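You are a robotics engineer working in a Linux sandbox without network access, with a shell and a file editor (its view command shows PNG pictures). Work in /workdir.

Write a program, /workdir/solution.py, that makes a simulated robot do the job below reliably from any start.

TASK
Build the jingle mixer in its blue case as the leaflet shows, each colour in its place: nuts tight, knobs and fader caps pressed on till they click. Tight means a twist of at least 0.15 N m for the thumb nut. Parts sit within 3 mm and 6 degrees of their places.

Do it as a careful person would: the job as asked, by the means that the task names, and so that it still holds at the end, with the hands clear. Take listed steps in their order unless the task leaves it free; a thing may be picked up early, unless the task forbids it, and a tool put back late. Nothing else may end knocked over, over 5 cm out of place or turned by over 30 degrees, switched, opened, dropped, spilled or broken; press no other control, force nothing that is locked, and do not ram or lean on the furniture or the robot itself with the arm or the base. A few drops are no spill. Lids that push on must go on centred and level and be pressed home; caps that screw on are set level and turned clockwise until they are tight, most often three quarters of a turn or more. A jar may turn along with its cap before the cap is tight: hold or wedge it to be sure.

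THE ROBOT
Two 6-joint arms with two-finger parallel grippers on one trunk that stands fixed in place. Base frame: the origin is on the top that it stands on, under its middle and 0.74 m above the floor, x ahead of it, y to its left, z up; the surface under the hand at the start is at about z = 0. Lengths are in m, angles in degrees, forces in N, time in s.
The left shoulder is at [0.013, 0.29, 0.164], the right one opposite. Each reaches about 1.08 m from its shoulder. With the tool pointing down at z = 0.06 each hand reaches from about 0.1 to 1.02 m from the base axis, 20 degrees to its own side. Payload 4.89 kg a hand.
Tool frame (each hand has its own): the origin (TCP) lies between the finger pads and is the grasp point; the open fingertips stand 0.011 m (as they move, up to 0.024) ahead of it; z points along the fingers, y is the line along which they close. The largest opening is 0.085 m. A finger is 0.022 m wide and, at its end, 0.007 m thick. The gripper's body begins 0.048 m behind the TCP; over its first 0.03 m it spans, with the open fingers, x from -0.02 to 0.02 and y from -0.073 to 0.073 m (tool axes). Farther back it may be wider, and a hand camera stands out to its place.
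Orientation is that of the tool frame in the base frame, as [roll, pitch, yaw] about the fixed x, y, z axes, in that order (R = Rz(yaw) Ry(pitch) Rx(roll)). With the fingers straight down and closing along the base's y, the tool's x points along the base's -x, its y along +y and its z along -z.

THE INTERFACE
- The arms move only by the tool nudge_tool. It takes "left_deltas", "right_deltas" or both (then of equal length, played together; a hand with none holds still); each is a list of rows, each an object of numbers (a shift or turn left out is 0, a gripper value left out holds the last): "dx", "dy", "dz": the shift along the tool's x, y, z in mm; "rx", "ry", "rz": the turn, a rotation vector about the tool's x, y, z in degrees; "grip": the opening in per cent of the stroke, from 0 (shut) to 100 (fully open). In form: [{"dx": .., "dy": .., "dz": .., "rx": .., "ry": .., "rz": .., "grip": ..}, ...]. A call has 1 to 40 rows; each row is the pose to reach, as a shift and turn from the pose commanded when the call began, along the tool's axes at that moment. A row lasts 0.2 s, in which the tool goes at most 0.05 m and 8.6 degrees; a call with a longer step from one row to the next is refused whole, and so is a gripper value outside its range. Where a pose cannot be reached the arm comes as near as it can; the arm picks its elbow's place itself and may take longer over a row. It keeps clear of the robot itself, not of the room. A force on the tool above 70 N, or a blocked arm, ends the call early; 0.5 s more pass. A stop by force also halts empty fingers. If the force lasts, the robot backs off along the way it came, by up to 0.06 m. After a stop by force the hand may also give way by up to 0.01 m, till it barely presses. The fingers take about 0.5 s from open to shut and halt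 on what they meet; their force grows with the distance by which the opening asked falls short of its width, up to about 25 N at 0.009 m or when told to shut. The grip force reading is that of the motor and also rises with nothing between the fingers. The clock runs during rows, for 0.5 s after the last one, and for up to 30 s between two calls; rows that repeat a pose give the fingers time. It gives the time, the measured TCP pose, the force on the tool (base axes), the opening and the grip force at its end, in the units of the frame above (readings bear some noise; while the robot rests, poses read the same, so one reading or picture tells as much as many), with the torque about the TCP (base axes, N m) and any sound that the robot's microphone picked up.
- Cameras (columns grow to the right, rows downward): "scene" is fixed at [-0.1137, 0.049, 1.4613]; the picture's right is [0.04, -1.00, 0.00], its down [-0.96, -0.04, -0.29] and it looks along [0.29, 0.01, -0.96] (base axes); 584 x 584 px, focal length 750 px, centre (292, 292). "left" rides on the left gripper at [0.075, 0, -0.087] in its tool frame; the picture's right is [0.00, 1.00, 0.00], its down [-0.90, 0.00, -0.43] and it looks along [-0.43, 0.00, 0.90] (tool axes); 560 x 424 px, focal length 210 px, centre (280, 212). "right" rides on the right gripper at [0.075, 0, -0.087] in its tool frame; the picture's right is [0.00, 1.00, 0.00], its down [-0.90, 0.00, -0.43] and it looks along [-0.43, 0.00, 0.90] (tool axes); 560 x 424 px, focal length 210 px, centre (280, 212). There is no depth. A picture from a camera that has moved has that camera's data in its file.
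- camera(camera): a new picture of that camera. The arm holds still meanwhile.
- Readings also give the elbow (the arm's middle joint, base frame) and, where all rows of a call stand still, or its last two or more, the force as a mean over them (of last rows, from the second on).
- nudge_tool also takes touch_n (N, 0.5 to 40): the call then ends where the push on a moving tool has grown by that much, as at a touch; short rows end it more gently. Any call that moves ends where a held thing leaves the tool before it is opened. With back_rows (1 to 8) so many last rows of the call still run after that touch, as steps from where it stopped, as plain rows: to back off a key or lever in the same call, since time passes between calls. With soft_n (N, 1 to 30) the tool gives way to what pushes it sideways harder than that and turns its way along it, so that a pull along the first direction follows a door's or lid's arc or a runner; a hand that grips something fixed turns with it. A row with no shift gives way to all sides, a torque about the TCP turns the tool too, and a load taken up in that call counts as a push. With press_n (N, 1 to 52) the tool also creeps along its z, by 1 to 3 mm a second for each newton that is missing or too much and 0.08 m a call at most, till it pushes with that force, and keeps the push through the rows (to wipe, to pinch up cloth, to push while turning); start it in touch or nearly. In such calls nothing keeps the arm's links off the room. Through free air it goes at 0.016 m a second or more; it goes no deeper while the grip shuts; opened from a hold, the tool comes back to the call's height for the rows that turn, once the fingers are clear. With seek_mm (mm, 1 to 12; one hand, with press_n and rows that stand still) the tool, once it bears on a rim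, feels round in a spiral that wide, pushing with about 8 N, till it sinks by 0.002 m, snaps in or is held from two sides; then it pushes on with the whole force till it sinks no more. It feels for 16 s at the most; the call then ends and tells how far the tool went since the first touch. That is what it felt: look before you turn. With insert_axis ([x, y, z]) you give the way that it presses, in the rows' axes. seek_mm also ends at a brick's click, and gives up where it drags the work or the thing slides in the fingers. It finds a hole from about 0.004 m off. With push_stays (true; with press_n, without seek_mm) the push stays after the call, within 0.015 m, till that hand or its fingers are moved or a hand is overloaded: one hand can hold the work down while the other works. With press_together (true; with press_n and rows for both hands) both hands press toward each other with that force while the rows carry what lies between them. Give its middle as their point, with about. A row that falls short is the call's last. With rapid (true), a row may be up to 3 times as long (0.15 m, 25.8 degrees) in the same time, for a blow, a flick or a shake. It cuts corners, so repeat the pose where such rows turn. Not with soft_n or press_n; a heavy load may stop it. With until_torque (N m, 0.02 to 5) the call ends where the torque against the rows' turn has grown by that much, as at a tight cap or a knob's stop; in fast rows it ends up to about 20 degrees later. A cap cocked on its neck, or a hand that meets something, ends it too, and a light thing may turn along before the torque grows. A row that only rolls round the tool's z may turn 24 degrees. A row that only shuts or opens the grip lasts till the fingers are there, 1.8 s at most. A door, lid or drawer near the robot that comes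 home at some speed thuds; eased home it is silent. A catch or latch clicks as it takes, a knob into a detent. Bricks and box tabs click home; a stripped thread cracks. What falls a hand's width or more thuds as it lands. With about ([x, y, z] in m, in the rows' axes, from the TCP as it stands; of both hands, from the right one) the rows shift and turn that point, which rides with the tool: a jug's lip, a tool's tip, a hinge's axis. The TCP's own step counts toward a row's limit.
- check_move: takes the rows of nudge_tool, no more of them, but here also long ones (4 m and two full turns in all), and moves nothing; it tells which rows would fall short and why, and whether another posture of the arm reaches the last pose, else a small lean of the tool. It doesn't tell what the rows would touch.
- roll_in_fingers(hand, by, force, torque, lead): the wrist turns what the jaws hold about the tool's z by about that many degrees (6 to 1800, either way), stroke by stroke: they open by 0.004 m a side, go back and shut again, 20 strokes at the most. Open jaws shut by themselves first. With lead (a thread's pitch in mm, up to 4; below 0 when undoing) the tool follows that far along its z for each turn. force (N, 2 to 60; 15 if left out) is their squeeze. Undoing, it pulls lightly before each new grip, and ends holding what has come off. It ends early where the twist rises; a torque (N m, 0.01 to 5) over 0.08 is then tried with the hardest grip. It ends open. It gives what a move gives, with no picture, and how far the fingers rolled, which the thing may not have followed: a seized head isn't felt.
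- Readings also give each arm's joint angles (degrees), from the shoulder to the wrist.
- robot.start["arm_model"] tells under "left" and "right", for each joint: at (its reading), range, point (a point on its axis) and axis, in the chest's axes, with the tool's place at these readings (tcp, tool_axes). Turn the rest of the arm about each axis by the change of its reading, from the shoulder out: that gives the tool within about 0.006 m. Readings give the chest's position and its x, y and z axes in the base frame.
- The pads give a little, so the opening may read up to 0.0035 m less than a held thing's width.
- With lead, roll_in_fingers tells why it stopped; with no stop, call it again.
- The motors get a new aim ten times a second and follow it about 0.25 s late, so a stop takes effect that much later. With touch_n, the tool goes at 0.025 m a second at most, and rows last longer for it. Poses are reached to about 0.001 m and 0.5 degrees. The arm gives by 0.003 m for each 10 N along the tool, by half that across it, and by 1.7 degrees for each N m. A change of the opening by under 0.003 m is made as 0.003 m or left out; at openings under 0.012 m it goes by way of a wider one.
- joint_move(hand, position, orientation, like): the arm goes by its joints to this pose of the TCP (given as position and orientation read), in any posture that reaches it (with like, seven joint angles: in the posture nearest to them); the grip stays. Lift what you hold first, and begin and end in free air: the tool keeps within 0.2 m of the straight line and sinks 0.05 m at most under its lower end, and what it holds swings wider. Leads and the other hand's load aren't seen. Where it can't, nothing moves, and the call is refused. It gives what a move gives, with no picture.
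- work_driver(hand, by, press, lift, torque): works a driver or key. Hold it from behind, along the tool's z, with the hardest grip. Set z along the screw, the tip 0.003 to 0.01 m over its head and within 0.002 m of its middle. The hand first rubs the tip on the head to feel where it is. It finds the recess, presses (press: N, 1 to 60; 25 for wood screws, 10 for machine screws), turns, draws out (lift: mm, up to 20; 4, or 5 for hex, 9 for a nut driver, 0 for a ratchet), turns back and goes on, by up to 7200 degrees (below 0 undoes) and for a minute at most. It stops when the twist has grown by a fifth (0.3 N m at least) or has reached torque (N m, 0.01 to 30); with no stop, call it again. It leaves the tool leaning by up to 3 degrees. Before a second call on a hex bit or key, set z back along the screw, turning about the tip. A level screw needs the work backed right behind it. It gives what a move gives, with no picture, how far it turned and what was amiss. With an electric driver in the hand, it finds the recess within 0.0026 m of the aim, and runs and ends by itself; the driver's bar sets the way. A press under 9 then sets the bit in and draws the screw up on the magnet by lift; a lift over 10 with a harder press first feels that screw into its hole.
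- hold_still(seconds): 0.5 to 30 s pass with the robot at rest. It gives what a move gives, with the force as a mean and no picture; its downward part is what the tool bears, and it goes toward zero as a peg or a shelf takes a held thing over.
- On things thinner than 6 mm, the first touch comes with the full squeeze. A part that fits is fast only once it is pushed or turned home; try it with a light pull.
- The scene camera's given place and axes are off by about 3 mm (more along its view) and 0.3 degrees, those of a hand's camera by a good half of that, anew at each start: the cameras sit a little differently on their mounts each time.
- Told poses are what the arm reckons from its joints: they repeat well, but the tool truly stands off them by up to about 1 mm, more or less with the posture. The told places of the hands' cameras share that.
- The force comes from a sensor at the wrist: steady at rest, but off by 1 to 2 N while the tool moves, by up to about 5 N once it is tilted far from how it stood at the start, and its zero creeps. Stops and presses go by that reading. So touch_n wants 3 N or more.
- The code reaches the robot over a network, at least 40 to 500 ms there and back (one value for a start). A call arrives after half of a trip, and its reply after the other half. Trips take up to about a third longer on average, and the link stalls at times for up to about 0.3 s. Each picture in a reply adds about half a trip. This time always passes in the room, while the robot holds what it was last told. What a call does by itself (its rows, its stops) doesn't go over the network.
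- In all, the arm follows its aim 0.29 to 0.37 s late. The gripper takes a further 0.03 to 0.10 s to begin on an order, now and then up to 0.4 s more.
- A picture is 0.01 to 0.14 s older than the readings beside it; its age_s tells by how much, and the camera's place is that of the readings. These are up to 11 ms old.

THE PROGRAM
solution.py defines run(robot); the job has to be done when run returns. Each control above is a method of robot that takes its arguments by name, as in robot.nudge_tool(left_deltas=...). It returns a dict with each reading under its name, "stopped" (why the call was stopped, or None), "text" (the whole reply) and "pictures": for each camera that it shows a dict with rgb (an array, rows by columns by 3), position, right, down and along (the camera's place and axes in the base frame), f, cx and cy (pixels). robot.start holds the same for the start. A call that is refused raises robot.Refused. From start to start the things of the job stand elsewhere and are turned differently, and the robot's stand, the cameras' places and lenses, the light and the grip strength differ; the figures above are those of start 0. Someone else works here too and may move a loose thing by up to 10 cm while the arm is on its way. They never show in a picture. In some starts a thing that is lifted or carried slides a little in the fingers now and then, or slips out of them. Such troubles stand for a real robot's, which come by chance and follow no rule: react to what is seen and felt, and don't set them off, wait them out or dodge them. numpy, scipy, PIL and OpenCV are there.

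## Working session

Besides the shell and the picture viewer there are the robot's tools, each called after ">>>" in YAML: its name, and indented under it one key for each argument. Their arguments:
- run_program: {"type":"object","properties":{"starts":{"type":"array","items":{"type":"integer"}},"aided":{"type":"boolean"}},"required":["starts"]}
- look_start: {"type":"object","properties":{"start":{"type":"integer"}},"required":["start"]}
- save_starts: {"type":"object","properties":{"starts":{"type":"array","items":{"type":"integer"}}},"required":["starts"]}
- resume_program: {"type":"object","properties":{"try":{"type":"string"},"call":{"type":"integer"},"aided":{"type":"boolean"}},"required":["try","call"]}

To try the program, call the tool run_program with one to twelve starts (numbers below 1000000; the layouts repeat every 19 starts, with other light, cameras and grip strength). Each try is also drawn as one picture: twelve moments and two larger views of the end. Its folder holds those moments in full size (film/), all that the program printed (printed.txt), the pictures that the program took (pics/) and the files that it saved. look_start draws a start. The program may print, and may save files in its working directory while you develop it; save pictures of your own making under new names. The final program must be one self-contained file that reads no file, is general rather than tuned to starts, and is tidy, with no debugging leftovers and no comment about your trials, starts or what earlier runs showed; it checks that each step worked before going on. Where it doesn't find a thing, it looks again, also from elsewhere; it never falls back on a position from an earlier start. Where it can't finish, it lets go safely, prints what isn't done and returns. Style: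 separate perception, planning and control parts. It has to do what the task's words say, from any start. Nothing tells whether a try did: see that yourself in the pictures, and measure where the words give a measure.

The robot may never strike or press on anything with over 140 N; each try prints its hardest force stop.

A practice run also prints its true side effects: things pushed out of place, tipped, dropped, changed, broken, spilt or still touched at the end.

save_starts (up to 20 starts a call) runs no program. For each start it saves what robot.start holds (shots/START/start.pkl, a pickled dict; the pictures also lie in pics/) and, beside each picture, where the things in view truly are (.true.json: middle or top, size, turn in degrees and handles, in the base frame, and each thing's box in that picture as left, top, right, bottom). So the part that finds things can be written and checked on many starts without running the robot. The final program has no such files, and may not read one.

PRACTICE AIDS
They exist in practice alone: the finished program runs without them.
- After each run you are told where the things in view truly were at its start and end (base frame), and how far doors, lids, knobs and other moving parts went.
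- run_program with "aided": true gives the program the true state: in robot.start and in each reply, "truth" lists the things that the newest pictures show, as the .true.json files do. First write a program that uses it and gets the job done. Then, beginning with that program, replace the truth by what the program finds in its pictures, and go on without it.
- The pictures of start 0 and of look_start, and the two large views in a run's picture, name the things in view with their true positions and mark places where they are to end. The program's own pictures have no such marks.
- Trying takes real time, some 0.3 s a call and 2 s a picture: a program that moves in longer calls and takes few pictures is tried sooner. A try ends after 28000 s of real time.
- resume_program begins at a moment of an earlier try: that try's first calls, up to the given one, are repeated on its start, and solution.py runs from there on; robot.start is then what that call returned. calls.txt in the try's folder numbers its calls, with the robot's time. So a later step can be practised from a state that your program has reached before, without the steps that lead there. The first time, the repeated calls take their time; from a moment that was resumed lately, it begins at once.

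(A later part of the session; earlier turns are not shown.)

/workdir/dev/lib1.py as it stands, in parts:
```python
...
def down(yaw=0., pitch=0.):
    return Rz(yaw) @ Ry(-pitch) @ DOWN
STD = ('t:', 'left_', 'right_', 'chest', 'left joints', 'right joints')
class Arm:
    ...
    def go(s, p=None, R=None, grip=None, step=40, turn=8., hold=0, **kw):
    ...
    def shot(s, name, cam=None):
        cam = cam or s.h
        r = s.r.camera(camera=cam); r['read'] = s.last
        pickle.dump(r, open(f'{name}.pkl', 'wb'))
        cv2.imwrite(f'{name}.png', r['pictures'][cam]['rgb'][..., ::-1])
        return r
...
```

>>> resume_program:
  try: "006_start0"
  call: 32
  aided: true

```text
start 0: the program ran to its end; ended at 132 s after 39 calls; force stops 0; side effects: none; picture: runs/007_start0/film.png
truly, at the start (base frame, m): circuit board middle [0.265, 0.425, 0.032], turned -90.0 degrees; front panel middle [0.522, 0.444, 0.029], turned 133.0 degrees; green jingle pad middle [0.371, -0.208, 0.015], turned -90.0 degrees; orange jingle pad middle [0.371, -0.08, 0.015], turned -90.0 degrees; purple jingle pad middle [0.371, -0.272, 0.015], turned -90.0 degrees; white jingle pad middle [0.371, -0.144, 0.015], turned -90.0 degrees; thumb nut middle [0.311, -0.08, 0.011], turned -90.0 degrees; thumb nut middle [0.311, -0.144, 0.011], turned -90.0 degrees; thumb nut middle [0.434, -0.179, 0.007], turned -92.0 degrees; thumb nut middle [0.311, -0.272, 0.011], turned -90.0 degrees; red knob middle [0.265, -0.101, 0.014], turned -126.0 degrees; red knob middle [0.454, -0.237, 0.01], turned -6.0 degrees; blue knob middle [0.275, -0.192, 0.014], turned 16.0 degrees; blue knob middle [0.111, -0.119, 0.01], turned 52.0 degrees; yellow knob middle [0.268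, -0.235, 0.014], turned -116.0 degrees; yellow knob middle [0.254, -0.276, 0.014], turned -90.0 degrees
truly, at the end (base frame, m): circuit board middle [0.27, 0.109, 0.036], turned -90.0 degrees; front panel middle [0.521, 0.444, 0.029], turned 132.0 degrees; green jingle pad middle [0.371, -0.208, 0.015], turned -90.0 degrees; orange jingle pad middle [0.266, 0.028, 0.034], turned -90.0 degrees; purple jingle pad middle [0.371, -0.272, 0.015], turned -90.0 degrees; white jingle pad middle [0.371, -0.144, 0.015], turned -90.0 degrees; thumb nut middle [0.311, -0.08, 0.011], turned -90.0 degrees; thumb nut middle [0.311, -0.144, 0.011], turned -90.0 degrees; thumb nut middle [0.434, -0.179, 0.007], turned -92.0 degrees; thumb nut middle [0.311, -0.272, 0.011], turned -90.0 degrees; red knob middle [0.265, -0.101, 0.014], turned -126.0 degrees; red knob middle [0.454, -0.237, 0.01], turned -6.0 degrees; blue knob middle [0.275, -0.192, 0.014], turned 16.0 degrees; blue knob middle [0.111, -0.119, 0.01], turned 52.0 degrees; yellow knob middle [0.268, -0.235, 0.014], turned -116.0 degrees; yellow knob middle [0.254, -0.276, 0.014], turned -90.0 degrees
nel [0.521, 0.445, 0.078] 133.0 5 [0.053, 0.102]
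l [455.4 544.8 133.5] {} -> [455.4 544.1 133.8] [-179.8, 0.1, 42.6] F [0.1, 0.1, -3.7] T [0.3, 0.24, 0.0] w 0.0104 24.9 t 88.4 []
l [455.4 544.8 103.5] {} -> [455.7 544.9 104. ] [-179.8, 0.0, 42.6] F [0.0, 0.2, -2.7] T [0.3, 0.22, 0.01] w 0.0104 25.5 t 89.3 []
l hold_still -> [455.6 544.8 104. ] [-179.8, 0.0, 42.6] F [-0.2, 0.3, -2.9] T [0.3, 0.2, 0.01] w 0.0104 25.0 t 99.9 []
    front panel [0.52, 0.444, 0.077] 133.0 5 [0.052, 0.103]
l [455.4 544.8  43.5] {} -> [455.6 545.1  44.6] [179.6, 0.3, 42.6] F [0.0, 0.3, -0.7] T [0.0, 0.11, 0.0] w 0.0096 24.7 t 102.8 []
l [455.4 544.8  43.5] {} -> [455.9 544.   43.5] [179.9, -0.1, 42.6] F [0.0, 0.4, 0.2] T [-0.04, 0.02, 0.01] w 0.0284 0.0 t 104.1 []
    front panel [0.521, 0.444, 0.029] 132.0 0 [0.016, 0.041]
l [428.9 520.4  80. ] {} -> [429.1 519.9  80.3] [179.9, -0.3, 42.5] F [-0.1, 0.6, -0.4] T [-0.08, -0.01, 0.01] w 0.0284 0.0 t 105.2 []
l [428.9 520.4  42. ] {'touch_n': 5} -> [429.2 520.3  42.4] [179.9, -0.1, 42.6] F [-0.2, 0.2, 0.3] T [-0.05, -0.01, 0.01] w 0.0284 0.0 t 107.9 ["stopped in row 10 (left hand): the force on the tool changed by as much as was asked; the commanded pose now lies on the row's line, as far along as the tool got"]
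l [429.2 520.3  42.4] {} -> [429.5 520.2  43.2] [-180.0, -0.1, 42.5] F [0.2, 0.2, 0.9] T [0.03, 0.03, 0.04] w 0.0096 24.9 t 109.6 []
l [429.2 520.3 102.4] {} -> [429.1 520.4 102.3] [-180.0, -0.1, 42.5] F [-0.3, 0.1, -3.5] T [0.24, 0.26, 0.01] w 0.0104 24.6 t 113.2 []
    front panel [0.521, 0.444, 0.079] 133.0 4 [0.058, 0.101]
l [429.2 520.3 132.4] {} -> [429.1 519.7 132.9] [-180.0, -0.1, 42.5] F [0.0, 0.0, -3.6] T [0.27, 0.31, -0.01] w 0.0104 24.4 t 114.3 []
l [429.2 520.3 102.4] {} -> [428.7 520.4 102.2] [-180.0, -0.1, 42.5] F [-0.2, -0.1, -2.8] T [0.28, 0.29, 0.02] w 0.0104 24.4 t 115.2 []
l hold_still -> [428.7 520.4 102.4] [-180.0, -0.1, 42.5] F [-0.6, -0.3, -3.1] T [0.3, 0.22, 0.03] w 0.0104 24.2 t 125.8 []
    front panel [0.52, 0.444, 0.078] 133.0 4 [0.055, 0.101]
l [429.2 520.3  42.4] {} -> [429.3 520.3  44.2] [179.4, -0.5, 42.5] F [-1.2, 0.1, 1.3] T [0.16, -0.09, 0.01] w 0.0096 24.5 t 128.9 []
l [429.2 520.3  42.4] {} -> [429.3 520.4  44.5] [179.4, -0.4, 42.5] F [0.1, -0.5, 0.5] T [0.05, 0.01, 0.01] w 0.0284 0.0 t 130.6 []
    front panel [0.521, 0.444, 0.029] 132.0 0 [0.016, 0.041]
l [429.2 520.3 102.4] {} -> [429.2 520.1 102.5] [179.7, -0.1, 42.5] F [-0.1, 0.0, -0.9] T [-0.02, -0.01, 0.0] w 0.0284 0.1 t 131.7 []
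```

```bash
cd /workdir; R=$(ls -d runs/007*); grep -B1 'front panel' $R/printed.txt | cut -c1-190; grep touch_n $R/printed.txt | cut -c1-190
```

```text
l [428.9 520.4 104.5] {} -> [429.2 520.5 104.6] [-179.9, 0.1, 42.6] F [-0.2, -0.1, -3.3] T [0.26, 0.3, -0.01] w 0.0108 24.9 t 61.4 []
    front panel [0.521, 0.445, 0.077] 133.0 5 [0.05, 0.103]
--
l hold_still -> [429.2 520.5 104.8] [-179.9, 0.1, 42.6] F [-0.1, 0.1, -2.9] T [0.22, 0.3, 0.03] w 0.0108 24.9 t 74.0 []
    front panel [0.521, 0.445, 0.075] 133.0 6 [0.047, 0.104]
--
l [428.9 520.4  44.5] {} -> [429.4 520.6  46.3] [179.3, -0.3, 42.6] F [0.0, 0.4, 0.0] T [-0.06, 0.01, 0.02] w 0.0284 0.0 t 78.5 []
    front panel [0.521, 0.444, 0.029] 133.0 0 [0.016, 0.041]
--
l [455.4 544.8 103.5] {} -> [455.7 545.  103.4] [-179.8, 0.0, 42.6] F [-0.4, 0.0, -3.6] T [0.33, 0.16, -0.01] w 0.0104 24.5 t 87.3 []
    front panel [0.521, 0.445, 0.078] 133.0 5 [0.053, 0.102]
--
l hold_still -> [455.6 544.8 104. ] [-179.8, 0.0, 42.6] F [-0.2, 0.3, -2.9] T [0.3, 0.2, 0.01] w 0.0104 25.0 t 99.9 []
    front panel [0.52, 0.444, 0.077] 133.0 5 [0.052, 0.103]
--
l [455.4 544.8  43.5] {} -> [455.9 544.   43.5] [179.9, -0.1, 42.6] F [0.0, 0.4, 0.2] T [-0.04, 0.02, 0.01] w 0.0284 0.0 t 104.1 []
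    front panel [0.521, 0.444, 0.029] 132.0 0 [0.016, 0.041]
--
l [429.2 520.3 102.4] {} -> [429.1 520.4 102.3] [-180.0, -0.1, 42.5] F [-0.3, 0.1, -3.5] T [0.24, 0.26, 0.01] w 0.0104 24.6 t 113.2 []
    front panel [0.521, 0.444, 0.079] 133.0 4 [0.058, 0.101]
--
l hold_still -> [428.7 520.4 102.4] [-180.0, -0.1, 42.5] F [-0.6, -0.3, -3.1] T [0.3, 0.22, 0.03] w 0.0104 24.2 t 125.8 []
    front panel [0.52, 0.444, 0.078] 133.0 4 [0.055, 0.101]
--
l [429.2 520.3  42.4] {} -> [429.3 520.4  44.5] [179.4, -0.4, 42.5] F [0.1, -0.5, 0.5] T [0.05, 0.01, 0.01] w 0.0284 0.0 t 130.6 []
    front panel [0.521, 0.444, 0.029] 132.0 0 [0.016, 0.041]
l [428.9 520.4  44.5] {'touch_n': 5} -> [429.2 520.3  44.7] [-179.7, -0.1, 42.6] F [0.0, 0.0, 0.2] T [-0.01, 0.01, 0.01] w 0.0281 0.0 t 56.4 []
l [455.4 544.8  43.5] {'touch_n': 5} -> [455.3 544.7  43.6] [180.0, -0.3, 42.6] F [0.0, 0.0, 0.5] T [-0.01, -0.01, 0.04] w 0.0284 0.1 t 82.3 []
l [428.9 520.4  42. ] {'touch_n': 5} -> [429.2 520.3  42.4] [179.9, -0.1, 42.6] F [-0.2, 0.2, 0.3] T [-0.05, -0.01, 0.01] w 0.0284 0.0 t 107.9 ["stopped in row 10 (left hand): the force on t
```

```bash
cd /workdir; cat dev/lib1.py > solution.py; cat >> solution.py <<'E'

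def run(robot):
    Arm.show = lambda s, tag: (print(tag, [l for l in s.last['text'].split('\n') if not l.startswith(STD)]) if any(not l.startswith(STD) for l in s.last['text'].split('\n')) else None)
    a = Arm(robot, 'left'); b = Arm(robot, 'right')
    a.go([*a.p[:2], 345]); b.go([*b.p[:2], 345])
    a.go([330,110,345], down()); a.go([330,110,260], hold=1); a.shot('L1')
    a.go([340,420,240], hold=1); a.shot('L3')
    a.go([540,420,280], hold=1); a.shot('L2')
    a.go([400,500,280], grip=0, hold=5); print(a.last['left_finger_force'])
    b.go([380,-200,345], down()); b.go([330,-80,220], down(0,30), hold=1); b.shot('R0')
    b.go([400,-200,220], down(), hold=1); b.shot('R1')
    b.go([280,-150,200], down(), hold=1); b.shot('R2')
    b.go([200,-150,220], down(90), hold=1); b.shot('R3')
    b.go([120,-150,200], down(90), hold=1); b.shot('R4')
E
```

```text
(no output)
```

>>> run_program:
  starts: [1,2,3,4,5,6,7,8,9]
  aided: true

```text
start 1: the program ran to its end; ended at 27 s after 23 calls; force stops 0; side effects: none; picture: runs/008_start1/film.png
truly, at the start (base frame, m): circuit board middle [0.334, 0.431, 0.032], turned -86.0 degrees; front panel middle [0.593, 0.41, 0.027], turned -4.0 degrees; green jingle pad middle [0.435, -0.222, 0.015], turned -90.0 degrees; orange jingle pad middle [0.439, -0.033, 0.011], turned 0.0 degrees; purple jingle pad middle [0.435, -0.286, 0.015], turned -90.0 degrees; white jingle pad middle [0.435, -0.158, 0.015], turned -90.0 degrees; thumb nut middle [0.375, -0.094, 0.011], turned -90.0 degrees; thumb nut middle [0.335, -0.071, 0.011], turned -16.0 degrees; thumb nut middle [0.373, -0.203, 0.011], turned 170.0 degrees; thumb nut middle [0.375, -0.286, 0.011], turned -90.0 degrees; red knob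 middle [0.486, -0.106, 0.01], turned 69.0 degrees; red knob middle [0.336, -0.218, 0.014], turned 89.0 degrees; blue knob middle [0.508, -0.258, 0.01], turned -171.0 degrees; yellow knob middle [0.318, -0.14, 0.014], turned -90.0 degrees; yellow knob middle [0.318, -0.29, 0.014], turned -90.0 degrees; blue fader cap middle [0.085, -0.057, 0.008], turned 2.0 degrees
truly, at the end (base frame, m): circuit board middle [0.334, 0.431, 0.032], turned -86.0 degrees; front panel middle [0.593, 0.41, 0.027], turned -4.0 degrees; green jingle pad middle [0.435, -0.222, 0.015], turned -90.0 degrees; orange jingle pad middle [0.439, -0.033, 0.011], turned 0.0 degrees; purple jingle pad middle [0.435, -0.286, 0.015], turned -90.0 degrees; white jingle pad middle [0.435, -0.158, 0.015], turned -90.0 degrees; thumb nut middle [0.375, -0.094, 0.011], turned -90.0 degrees; thumb nut middle [0.335, -0.071, 0.011], turned -16.0 degrees; thumb nut middle [0.373, -0.203, 0.011], turned 170.0 degrees; thumb nut middle [0.375, -0.286, 0.011], turned -90.0 degrees; red knob middle [0.486, -0.106, 0.01], turned 69.0 degrees; red knob middle [0.336, -0.218, 0.014], turned 89.0 degrees; blue knob middle [0.508, -0.258, 0.01], turned -171.0 degrees; blue knob middle [0.248, -0.127, 0.014], turned 29.0 degrees; yellow knob middle [0.318, -0.14, 0.014], turned -90.0 degrees; yellow knob middle [0.318, -0.29, 0.014], turned -90.0 degrees
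17.9

start 2: the program ran to its end; ended at 27 s after 23 calls; force stops 0; side effects: none; picture: runs/008_start2/film.png
truly, at the start (base frame, m): circuit board middle [0.315, 0.425, 0.032], turned -90.0 degrees; front panel middle [0.562, 0.428, 0.029], turned -7.0 degrees; green jingle pad middle [0.376, -0.229, 0.015], turned 50.0 degrees; orange jingle pad middle [0.45, -0.108, 0.015], turned -20.0 degrees; purple jingle pad middle [0.435, -0.286, 0.015], turned -90.0 degrees; white jingle pad middle [0.32, -0.24, 0.015], turned -93.0 degrees; thumb nut middle [0.375, -0.094, 0.011], turned -90.0 degrees; thumb nut middle [0.36, -0.162, 0.011], turned -94.0 degrees; thumb nut middle [0.463, -0.041, 0.007], turned 134.0 degrees; thumb nut middle [0.375, -0.286, 0.011], turned -90.0 degrees; red knob middle [0.318, -0.09, 0.014], turned -90.0 degrees; red knob middle [0.429, -0.223, 0.014], turned -73.0 degrees; blue knob middle [0.318, -0.19, 0.014], turned -90.0 degrees; blue knob middle [0.184, -0.108, 0.01], turned -20.0 degrees; yellow knob middle [0.492, -0.265, 0.01], turned -71.0 degrees; yellow knob middle [0.318, -0.29, 0.014], turned -90.0 degrees
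truly, at the end (base frame, m): circuit board middle [0.315, 0.425, 0.032], turned -90.0 degrees; front panel middle [0.562, 0.428, 0.029], turned -7.0 degrees; green jingle pad middle [0.376, -0.229, 0.015], turned 50.0 degrees; orange jingle pad middle [0.45, -0.108, 0.015], turned -20.0 degrees; purple jingle pad middle [0.435, -0.286, 0.015], turned -90.0 degrees; white jingle pad middle [0.32, -0.24, 0.015], turned -93.0 degrees; thumb nut middle [0.375, -0.094, 0.011], turned -90.0 degrees; thumb nut middle [0.36, -0.162, 0.011], turned -94.0 degrees; thumb nut middle [0.463, -0.041, 0.007], turned 134.0 degrees; thumb nut middle [0.375, -0.286, 0.011], turned -90.0 degrees; red knob middle [0.318, -0.09, 0.014], turned -90.0 degrees; red knob middle [0.429, -0.223, 0.014], turned -73.0 degrees; blue knob middle [0.318, -0.19, 0.014], turned -90.0 degrees; blue knob middle [0.184, -0.108, 0.01], turned -20.0 degrees; yellow knob middle [0.492, -0.265, 0.01], turned -71.0 degrees; yellow knob middle [0.318, -0.29, 0.014], turned -90.0 degrees
19.1

start 3: the program ran to its end; ended at 32 s after 23 calls; force stops 0; side effects: none; picture: runs/008_start3/film.png
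truly, at the start (base frame, m): circuit board middle [0.326, 0.386, 0.032], turned -91.0 degrees; front panel middle [0.521, 0.383, 0.029], turned -91.0 degrees; green jingle pad middle [0.435, -0.272, 0.015], turned -90.0 degrees; orange jingle pad middle [0.435, -0.144, 0.015], turned -90.0 degrees; purple jingle pad middle [0.435, -0.336, 0.015], turned -90.0 degrees; white jingle pad middle [0.506, -0.27, 0.011], turned -141.0 degrees; thumb nut middle [0.375, -0.144, 0.011], turned -90.0 degrees; thumb nut middle [0.428, -0.197, 0.011], turned -124.0 degrees; thumb nut middle [0.375, -0.272, 0.011], turned -90.0 degrees; thumb nut middle [0.375, -0.336, 0.011], turned -90.0 degrees; red knob middle [0.318, -0.14, 0.014], turned -90.0 degrees; red knob middle [0.32, -0.226, 0.014], turned -26.0 degrees; blue knob middle [0.373, -0.206, 0.014], turned -24.0 degrees; yellow knob middle [0.318, -0.19, 0.014], turned -90.0 degrees; yellow knob middle [0.318, -0.34, 0.014], turned -90.0 degrees; red fader cap middle [0.206, -0.277, 0.008], turned 99.0 degrees
truly, at the end (base frame, m): circuit board middle [0.326, 0.386, 0.032], turned -91.0 degrees; front panel middle [0.521, 0.383, 0.029], turned -91.0 degrees; green jingle pad middle [0.435, -0.272, 0.015], turned -90.0 degrees; orange jingle pad middle [0.435, -0.144, 0.015], turned -90.0 degrees; purple jingle pad middle [0.435, -0.336, 0.015], turned -90.0 degrees; white jingle pad middle [0.506, -0.27, 0.011], turned -141.0 degrees; thumb nut middle [0.375, -0.144, 0.011], turned -90.0 degrees; thumb nut middle [0.428, -0.197, 0.011], turned -124.0 degrees; thumb nut middle [0.375, -0.272, 0.011], turned -90.0 degrees; thumb nut middle [0.375, -0.336, 0.011], turned -90.0 degrees; red knob middle [0.318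, -0.14, 0.014], turned -90.0 degrees; red knob middle [0.32, -0.226, 0.014], turned -26.0 degrees; blue knob middle [0.373, -0.206, 0.014], turned -24.0 degrees; blue knob middle [0.2, -0.068, 0.01], turned -62.0 degrees; yellow knob middle [0.318, -0.19, 0.014], turned -90.0 degrees; yellow knob middle [0.318, -0.34, 0.014], turned -90.0 degrees
17.8

start 4: the program ran to its end; ended at 32 s after 23 calls; force stops 0; side effects: none; picture: runs/008_start4/film.png
truly, at the start (base frame, m): circuit board middle [0.265, 0.375, 0.032], turned -90.0 degrees; front panel middle [0.497, 0.391, 0.029], turned 62.0 degrees; green jingle pad middle [0.385, -0.272, 0.015], turned -90.0 degrees; orange jingle pad middle [0.378, -0.13, 0.015], turned 76.0 degrees; purple jingle pad middle [0.385, -0.336, 0.015], turned -90.0 degrees; white jingle pad middle [0.385, -0.208, 0.015], turned -90.0 degrees; thumb nut middle [0.312, -0.132, 0.011], turned -95.0 degrees; thumb nut middle [0.325, -0.208, 0.011], turned -90.0 degrees; thumb nut middle [0.465, -0.259, 0.007], turned -137.0 degrees; thumb nut middle [0.325, -0.336, 0.011], turned -90.0 degrees; red knob middle [0.268, -0.14, 0.014], turned -90.0 degrees; red knob middle [0.335, -0.283, 0.014], turned -62.0 degrees; blue knob middle [0.28, -0.273, 0.014], turned -144.0 degrees; blue knob middle [0.092, -0.076, 0.01], turned -11.0 degrees; yellow knob middle [0.268, -0.19, 0.014], turned -90.0 degrees; yellow knob middle [0.268, -0.34, 0.014], turned -90.0 degrees
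truly, at the end (base frame, m): circuit board middle [0.265, 0.375, 0.032], turned -90.0 degrees; front panel middle [0.497, 0.391, 0.029], turned 62.0 degrees; green jingle pad middle [0.385, -0.272, 0.015], turned -90.0 degrees; orange jingle pad middle [0.378, -0.13, 0.015], turned 76.0 degrees; purple jingle pad middle [0.385, -0.336, 0.015], turned -90.0 degrees; white jingle pad middle [0.385, -0.208, 0.015], turned -90.0 degrees; thumb nut middle [0.312, -0.132, 0.011], turned -95.0 degrees; thumb nut middle [0.325, -0.208, 0.011], turned -90.0 degrees; thumb nut middle [0.465, -0.259, 0.007], turned -137.0 degrees; thumb nut middle [0.325, -0.336, 0.011], turned -90.0 degrees; red knob middle [0.268, -0.14, 0.014], turned -90.0 degrees; red knob middle [0.335, -0.283, 0.014], turned -62.0 degrees; blue knob middle [0.28, -0.273, 0.014], turned -144.0 degrees; blue knob middle [0.092, -0.076, 0.01], turned -11.0 degrees; yellow knob middle [0.268, -0.19, 0.014], turned -90.0 degrees; red fader cap middle [0.211, -0.261, 0.012], turned -15.0 degrees
24.2

start 5: the program ran to its end; ended at 28 s after 23 calls; force stops 0; side effects: none; picture: runs/008_start5/film.png
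truly, at the start (base frame, m): circuit board middle [0.265, 0.425, 0.032], turned -90.0 degrees; front panel middle [0.46, 0.425, 0.029], turned -90.0 degrees; green jingle pad middle [0.385, -0.222, 0.015], turned -90.0 degrees; orange jingle pad middle [0.394, -0.099, 0.015], turned 14.0 degrees; purple jingle pad middle [0.385, -0.286, 0.015], turned -90.0 degrees; white jingle pad middle [0.385, -0.158, 0.015], turned -90.0 degrees; thumb nut middle [0.325, -0.094, 0.011], turned -90.0 degrees; thumb nut middle [0.459, -0.233, 0.007], turned -114.0 degrees; thumb nut middle [0.342, -0.205, 0.011], turned 92.0 degrees; thumb nut middle [0.325, -0.286, 0.011], turned -90.0 degrees; red knob middle [0.268, -0.09, 0.014], turned -90.0 degrees; red knob middle [0.286, -0.214, 0.014], turned -17.0 degrees; blue knob middle [0.331, -0.142, 0.014], turned 90.0 degrees; yellow knob middle [0.268, -0.14, 0.014], turned -90.0 degrees; yellow knob middle [0.268, -0.29, 0.014], turned -90.0 degrees; red fader cap middle [0.017, -0.252, 0.008], turned 140.0 degrees
truly, at the end (base frame, m): circuit board middle [0.265, 0.425, 0.032], turned -90.0 degrees; front panel middle [0.46, 0.425, 0.029], turned -90.0 degrees; green jingle pad middle [0.385, -0.222, 0.015], turned -90.0 degrees; orange jingle pad middle [0.394, -0.099, 0.015], turned 14.0 degrees; purple jingle pad middle [0.385, -0.286, 0.015], turned -90.0 degrees; white jingle pad middle [0.385, -0.158, 0.015], turned -90.0 degrees; thumb nut middle [0.325, -0.094, 0.011], turned -90.0 degrees; thumb nut middle [0.459, -0.233, 0.007], turned -114.0 degrees; thumb nut middle [0.342, -0.205, 0.011], turned 92.0 degrees; thumb nut middle [0.325, -0.286, 0.011], turned -90.0 degrees; red knob middle [0.268, -0.09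, 0.014], turned -90.0 degrees; red knob middle [0.286, -0.214, 0.014], turned -17.0 degrees; blue knob middle [0.331, -0.142, 0.014], turned 90.0 degrees; blue knob middle [0.125, -0.127, 0.01], turned -78.0 degrees; yellow knob middle [0.268, -0.14, 0.014], turned -90.0 degrees; yellow knob middle [0.268, -0.29, 0.014], turned -90.0 degrees
26.2

start 6: the program ran to its end; ended at 28 s after 23 calls; force stops 0; side effects: none; picture: runs/008_start6/film.png
truly, at the start (base frame, m): circuit board middle [0.219, 0.383, 0.032], turned -90.0 degrees; front panel middle [0.414, 0.385, 0.029], turned -90.0 degrees; green jingle pad middle [0.35, -0.26, 0.015], turned 148.0 degrees; orange jingle pad middle [0.335, -0.144, 0.015], turned -90.0 degrees; purple jingle pad middle [0.335, -0.336, 0.015], turned -90.0 degrees; white jingle pad middle [0.335, -0.208, 0.015], turned -90.0 degrees; thumb nut middle [0.285, -0.166, 0.011], turned -91.0 degrees; thumb nut middle [0.275, -0.208, 0.011], turned -90.0 degrees; thumb nut middle [0.275, -0.272, 0.011], turned -90.0 degrees; thumb nut middle [0.275, -0.336, 0.011], turned -90.0 degrees; red knob middle [0.218, -0.14, 0.014], turned -90.0 degrees; red knob middle [0.218, -0.29, 0.014], turned -90.0 degrees; blue knob middle [0.387, -0.154, 0.01], turned -137.0 degrees; blue knob middle [-0.025, -0.167, 0.01], turned 130.0 degrees; yellow knob middle [0.411, -0.307, 0.01], turned 100.0 degrees; yellow knob middle [0.218, -0.34, 0.014], turned -90.0 degrees
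truly, at the end (base frame, m): circuit board middle [0.219, 0.383, 0.032], turned -90.0 degrees; front panel middle [0.414, 0.385, 0.029], turned -90.0 degrees; green jingle pad middle [0.35, -0.26, 0.015], turned 148.0 degrees; orange jingle pad middle [0.335, -0.144, 0.015], turned -90.0 degrees; purple jingle pad middle [0.335, -0.336, 0.015], turned -90.0 degrees; white jingle pad middle [0.335, -0.208, 0.015], turned -90.0 degrees; thumb nut middle [0.285, -0.166, 0.011], turned -91.0 degrees; thumb nut middle [0.275, -0.208, 0.011], turned -90.0 degrees; thumb nut middle [0.275, -0.272, 0.011], turned -90.0 degrees; thumb nut middle [0.275, -0.336, 0.011], turned -90.0 degrees; red knob middle [0.218, -0.14, 0.014], turned -90.0 degrees; red knob middle [0.218, -0.29, 0.014], turned -90.0 degrees; blue knob middle [0.387, -0.154, 0.01], turned -137.0 degrees; blue knob middle [-0.025, -0.167, 0.01], turned 130.0 degrees; yellow knob middle [0.411, -0.307, 0.01], turned 100.0 degrees; red fader cap middle [0.174, -0.24, 0.012], turned 47.0 degrees
17.2

start 7: the program ran to its end; ended at 37 s after 23 calls; force stops 0; side effects: none; picture: runs/008_start7/film.png
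truly, at the start (base frame, m): circuit board middle [0.227, 0.473, 0.032], turned -94.0 degrees; front panel middle [0.473, 0.428, 0.028], turned -8.0 degrees; green jingle pad middle [0.411, -0.204, 0.011], turned 97.0 degrees; orange jingle pad middle [0.335, -0.094, 0.015], turned -90.0 degrees; purple jingle pad middle [0.335, -0.286, 0.015], turned -90.0 degrees; white jingle pad middle [0.335, -0.158, 0.015], turned -90.0 degrees; thumb nut middle [0.354, -0.232, 0.011], turned 162.0 degrees; thumb nut middle [0.35, -0.039, 0.007], turned 40.0 degrees; thumb nut middle [0.275, -0.222, 0.011], turned -90.0 degrees; thumb nut middle [0.275, -0.286, 0.011], turned -90.0 degrees; red knob middle [0.268, -0.096, 0.014], turned -67.0 degrees; red knob middle [0.278, -0.159, 0.014], turned 75.0 degrees; blue knob middle [0.217, -0.228, 0.014], turned -179.0 degrees; blue knob middle [0.138, -0.105, 0.014], turned -161.0 degrees; yellow knob middle [0.312, -0.216, 0.014], turned 168.0 degrees; yellow knob middle [0.218, -0.29, 0.014], turned -90.0 degrees
truly, at the end (base frame, m): circuit board middle [0.227, 0.473, 0.032], turned -94.0 degrees; front panel middle [0.473, 0.428, 0.028], turned -8.0 degrees; green jingle pad middle [0.411, -0.204, 0.011], turned 97.0 degrees; orange jingle pad middle [0.335, -0.094, 0.015], turned -90.0 degrees; purple jingle pad middle [0.335, -0.286, 0.015], turned -90.0 degrees; white jingle pad middle [0.335, -0.158, 0.015], turned -90.0 degrees; thumb nut middle [0.354, -0.232, 0.011], turned 162.0 degrees; thumb nut middle [0.35, -0.039, 0.007], turned 40.0 degrees; thumb nut middle [0.275, -0.222, 0.011], turned -90.0 degrees; thumb nut middle [0.275, -0.286, 0.011], turned -90.0 degrees; red knob middle [0.268, -0.096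, 0.014], turned -67.0 degrees; red knob middle [0.278, -0.159, 0.014], turned 75.0 degrees; blue knob middle [0.217, -0.228, 0.014], turned -179.0 degrees; blue knob middle [0.138, -0.105, 0.014], turned -161.0 degrees; yellow knob middle [0.312, -0.216, 0.014], turned 168.0 degrees; yellow knob middle [0.218, -0.29, 0.014], turned -90.0 degrees
19.9

start 8: the program ran to its end; ended at 40 s after 23 calls; force stops 0; side effects: none; picture: runs/008_start8/film.png
truly, at the start (base frame, m): circuit board middle [0.315, 0.425, 0.032], turned -90.0 degrees; front panel middle [0.531, 0.419, 0.029], turned 86.0 degrees; green jingle pad middle [0.515, -0.236, 0.011], turned -70.0 degrees; orange jingle pad middle [0.349, -0.257, 0.015], turned -105.0 degrees; purple jingle pad middle [0.456, -0.296, 0.015], turned -89.0 degrees; white jingle pad middle [0.468, -0.185, 0.015], turned 3.0 degrees; thumb nut middle [0.386, -0.091, 0.011], turned -34.0 degrees; thumb nut middle [0.476, -0.126, 0.011], turned 109.0 degrees; thumb nut middle [0.394, -0.233, 0.011], turned -89.0 degrees; thumb nut middle [0.396, -0.297, 0.011], turned -89.0 degrees; red knob middle [0.334, -0.103, 0.014], turned -89.0 degrees; red knob middle [0.443, -0.25, 0.014], turned -4.0 degrees; blue knob middle [0.336, -0.203, 0.014], turned -89.0 degrees; blue knob middle [0.258, -0.162, 0.014], turned -84.0 degrees; yellow knob middle [0.335, -0.153, 0.014], turned -89.0 degrees; yellow knob middle [0.339, -0.303, 0.014], turned -89.0 degrees
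truly, at the end (base frame, m): circuit board middle [0.315, 0.425, 0.032], turned -90.0 degrees; front panel middle [0.531, 0.419, 0.029], turned 86.0 degrees; green jingle pad middle [0.515, -0.236, 0.011], turned -70.0 degrees; orange jingle pad middle [0.349, -0.257, 0.015], turned -105.0 degrees; purple jingle pad middle [0.456, -0.296, 0.015], turned -89.0 degrees; white jingle pad middle [0.468, -0.185, 0.015], turned 3.0 degrees; thumb nut middle [0.386, -0.091, 0.011], turned -34.0 degrees; thumb nut middle [0.476, -0.126, 0.011], turned 109.0 degrees; thumb nut middle [0.394, -0.233, 0.011], turned -89.0 degrees; thumb nut middle [0.396, -0.297, 0.011], turned -89.0 degrees; red knob middle [0.334, -0.103, 0.014], turned -89.0 degrees; red knob middle [0.443, -0.25, 0.014], turned -4.0 degrees; blue knob middle [0.336, -0.203, 0.014], turned -89.0 degrees; blue knob middle [0.258, -0.162, 0.014], turned -84.0 degrees; yellow knob middle [0.335, -0.153, 0.014], turned -89.0 degrees; yellow knob middle [0.339, -0.303, 0.014], turned -89.0 degrees
32.1

start 9: the program ran to its end; ended at 27 s after 23 calls; force stops 0; side effects: none; picture: runs/008_start9/film.png
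truly, at the start (base frame, m): circuit board middle [0.265, 0.375, 0.032], turned -90.0 degrees; front panel middle [0.549, 0.382, 0.027], turned 114.0 degrees; green jingle pad middle [0.385, -0.272, 0.015], turned -90.0 degrees; orange jingle pad middle [0.447, -0.29, 0.011], turned 71.0 degrees; purple jingle pad middle [0.385, -0.336, 0.015], turned -90.0 degrees; white jingle pad middle [0.379, -0.217, 0.015], turned 0.0 degrees; thumb nut middle [0.316, -0.22, 0.011], turned -146.0 degrees; thumb nut middle [0.373, -0.142, 0.011], turned -22.0 degrees; thumb nut middle [0.341, -0.29, 0.011], turned 5.0 degrees; thumb nut middle [0.325, -0.336, 0.011], turned -90.0 degrees; red knob middle [0.436, -0.238, 0.01], turned -13.0 degrees; red knob middle [0.283, -0.29, 0.014], turned 99.0 degrees; blue knob middle [0.268, -0.24, 0.014], turned -90.0 degrees; blue knob middle [0.232, -0.137, 0.014], turned 83.0 degrees; yellow knob middle [0.268, -0.19, 0.014], turned -90.0 degrees; yellow knob middle [0.268, -0.34, 0.014], turned -90.0 degrees
truly, at the end (base frame, m): circuit board middle [0.265, 0.375, 0.032], turned -90.0 degrees; front panel middle [0.549, 0.382, 0.027], turned 114.0 degrees; green jingle pad middle [0.385, -0.272, 0.015], turned -90.0 degrees; orange jingle pad middle [0.447, -0.29, 0.011], turned 71.0 degrees; purple jingle pad middle [0.385, -0.336, 0.015], turned -90.0 degrees; white jingle pad middle [0.379, -0.217, 0.015], turned 0.0 degrees; thumb nut middle [0.316, -0.22, 0.011], turned -146.0 degrees; thumb nut middle [0.373, -0.142, 0.011], turned -22.0 degrees; thumb nut middle [0.341, -0.29, 0.011], turned 5.0 degrees; thumb nut middle [0.325, -0.336, 0.011], turned -90.0 degrees; red knob middle [0.436, -0.238, 0.01], turned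 -13.0 degrees; red knob middle [0.283, -0.29, 0.014], turned 99.0 degrees; blue knob middle [0.268, -0.24, 0.014], turned -90.0 degrees; blue knob middle [0.232, -0.137, 0.014], turned 83.0 degrees; yellow knob middle [0.268, -0.19, 0.014], turned -90.0 degrees; yellow knob middle [0.268, -0.34, 0.014], turned -90.0 degrees
36.8
```

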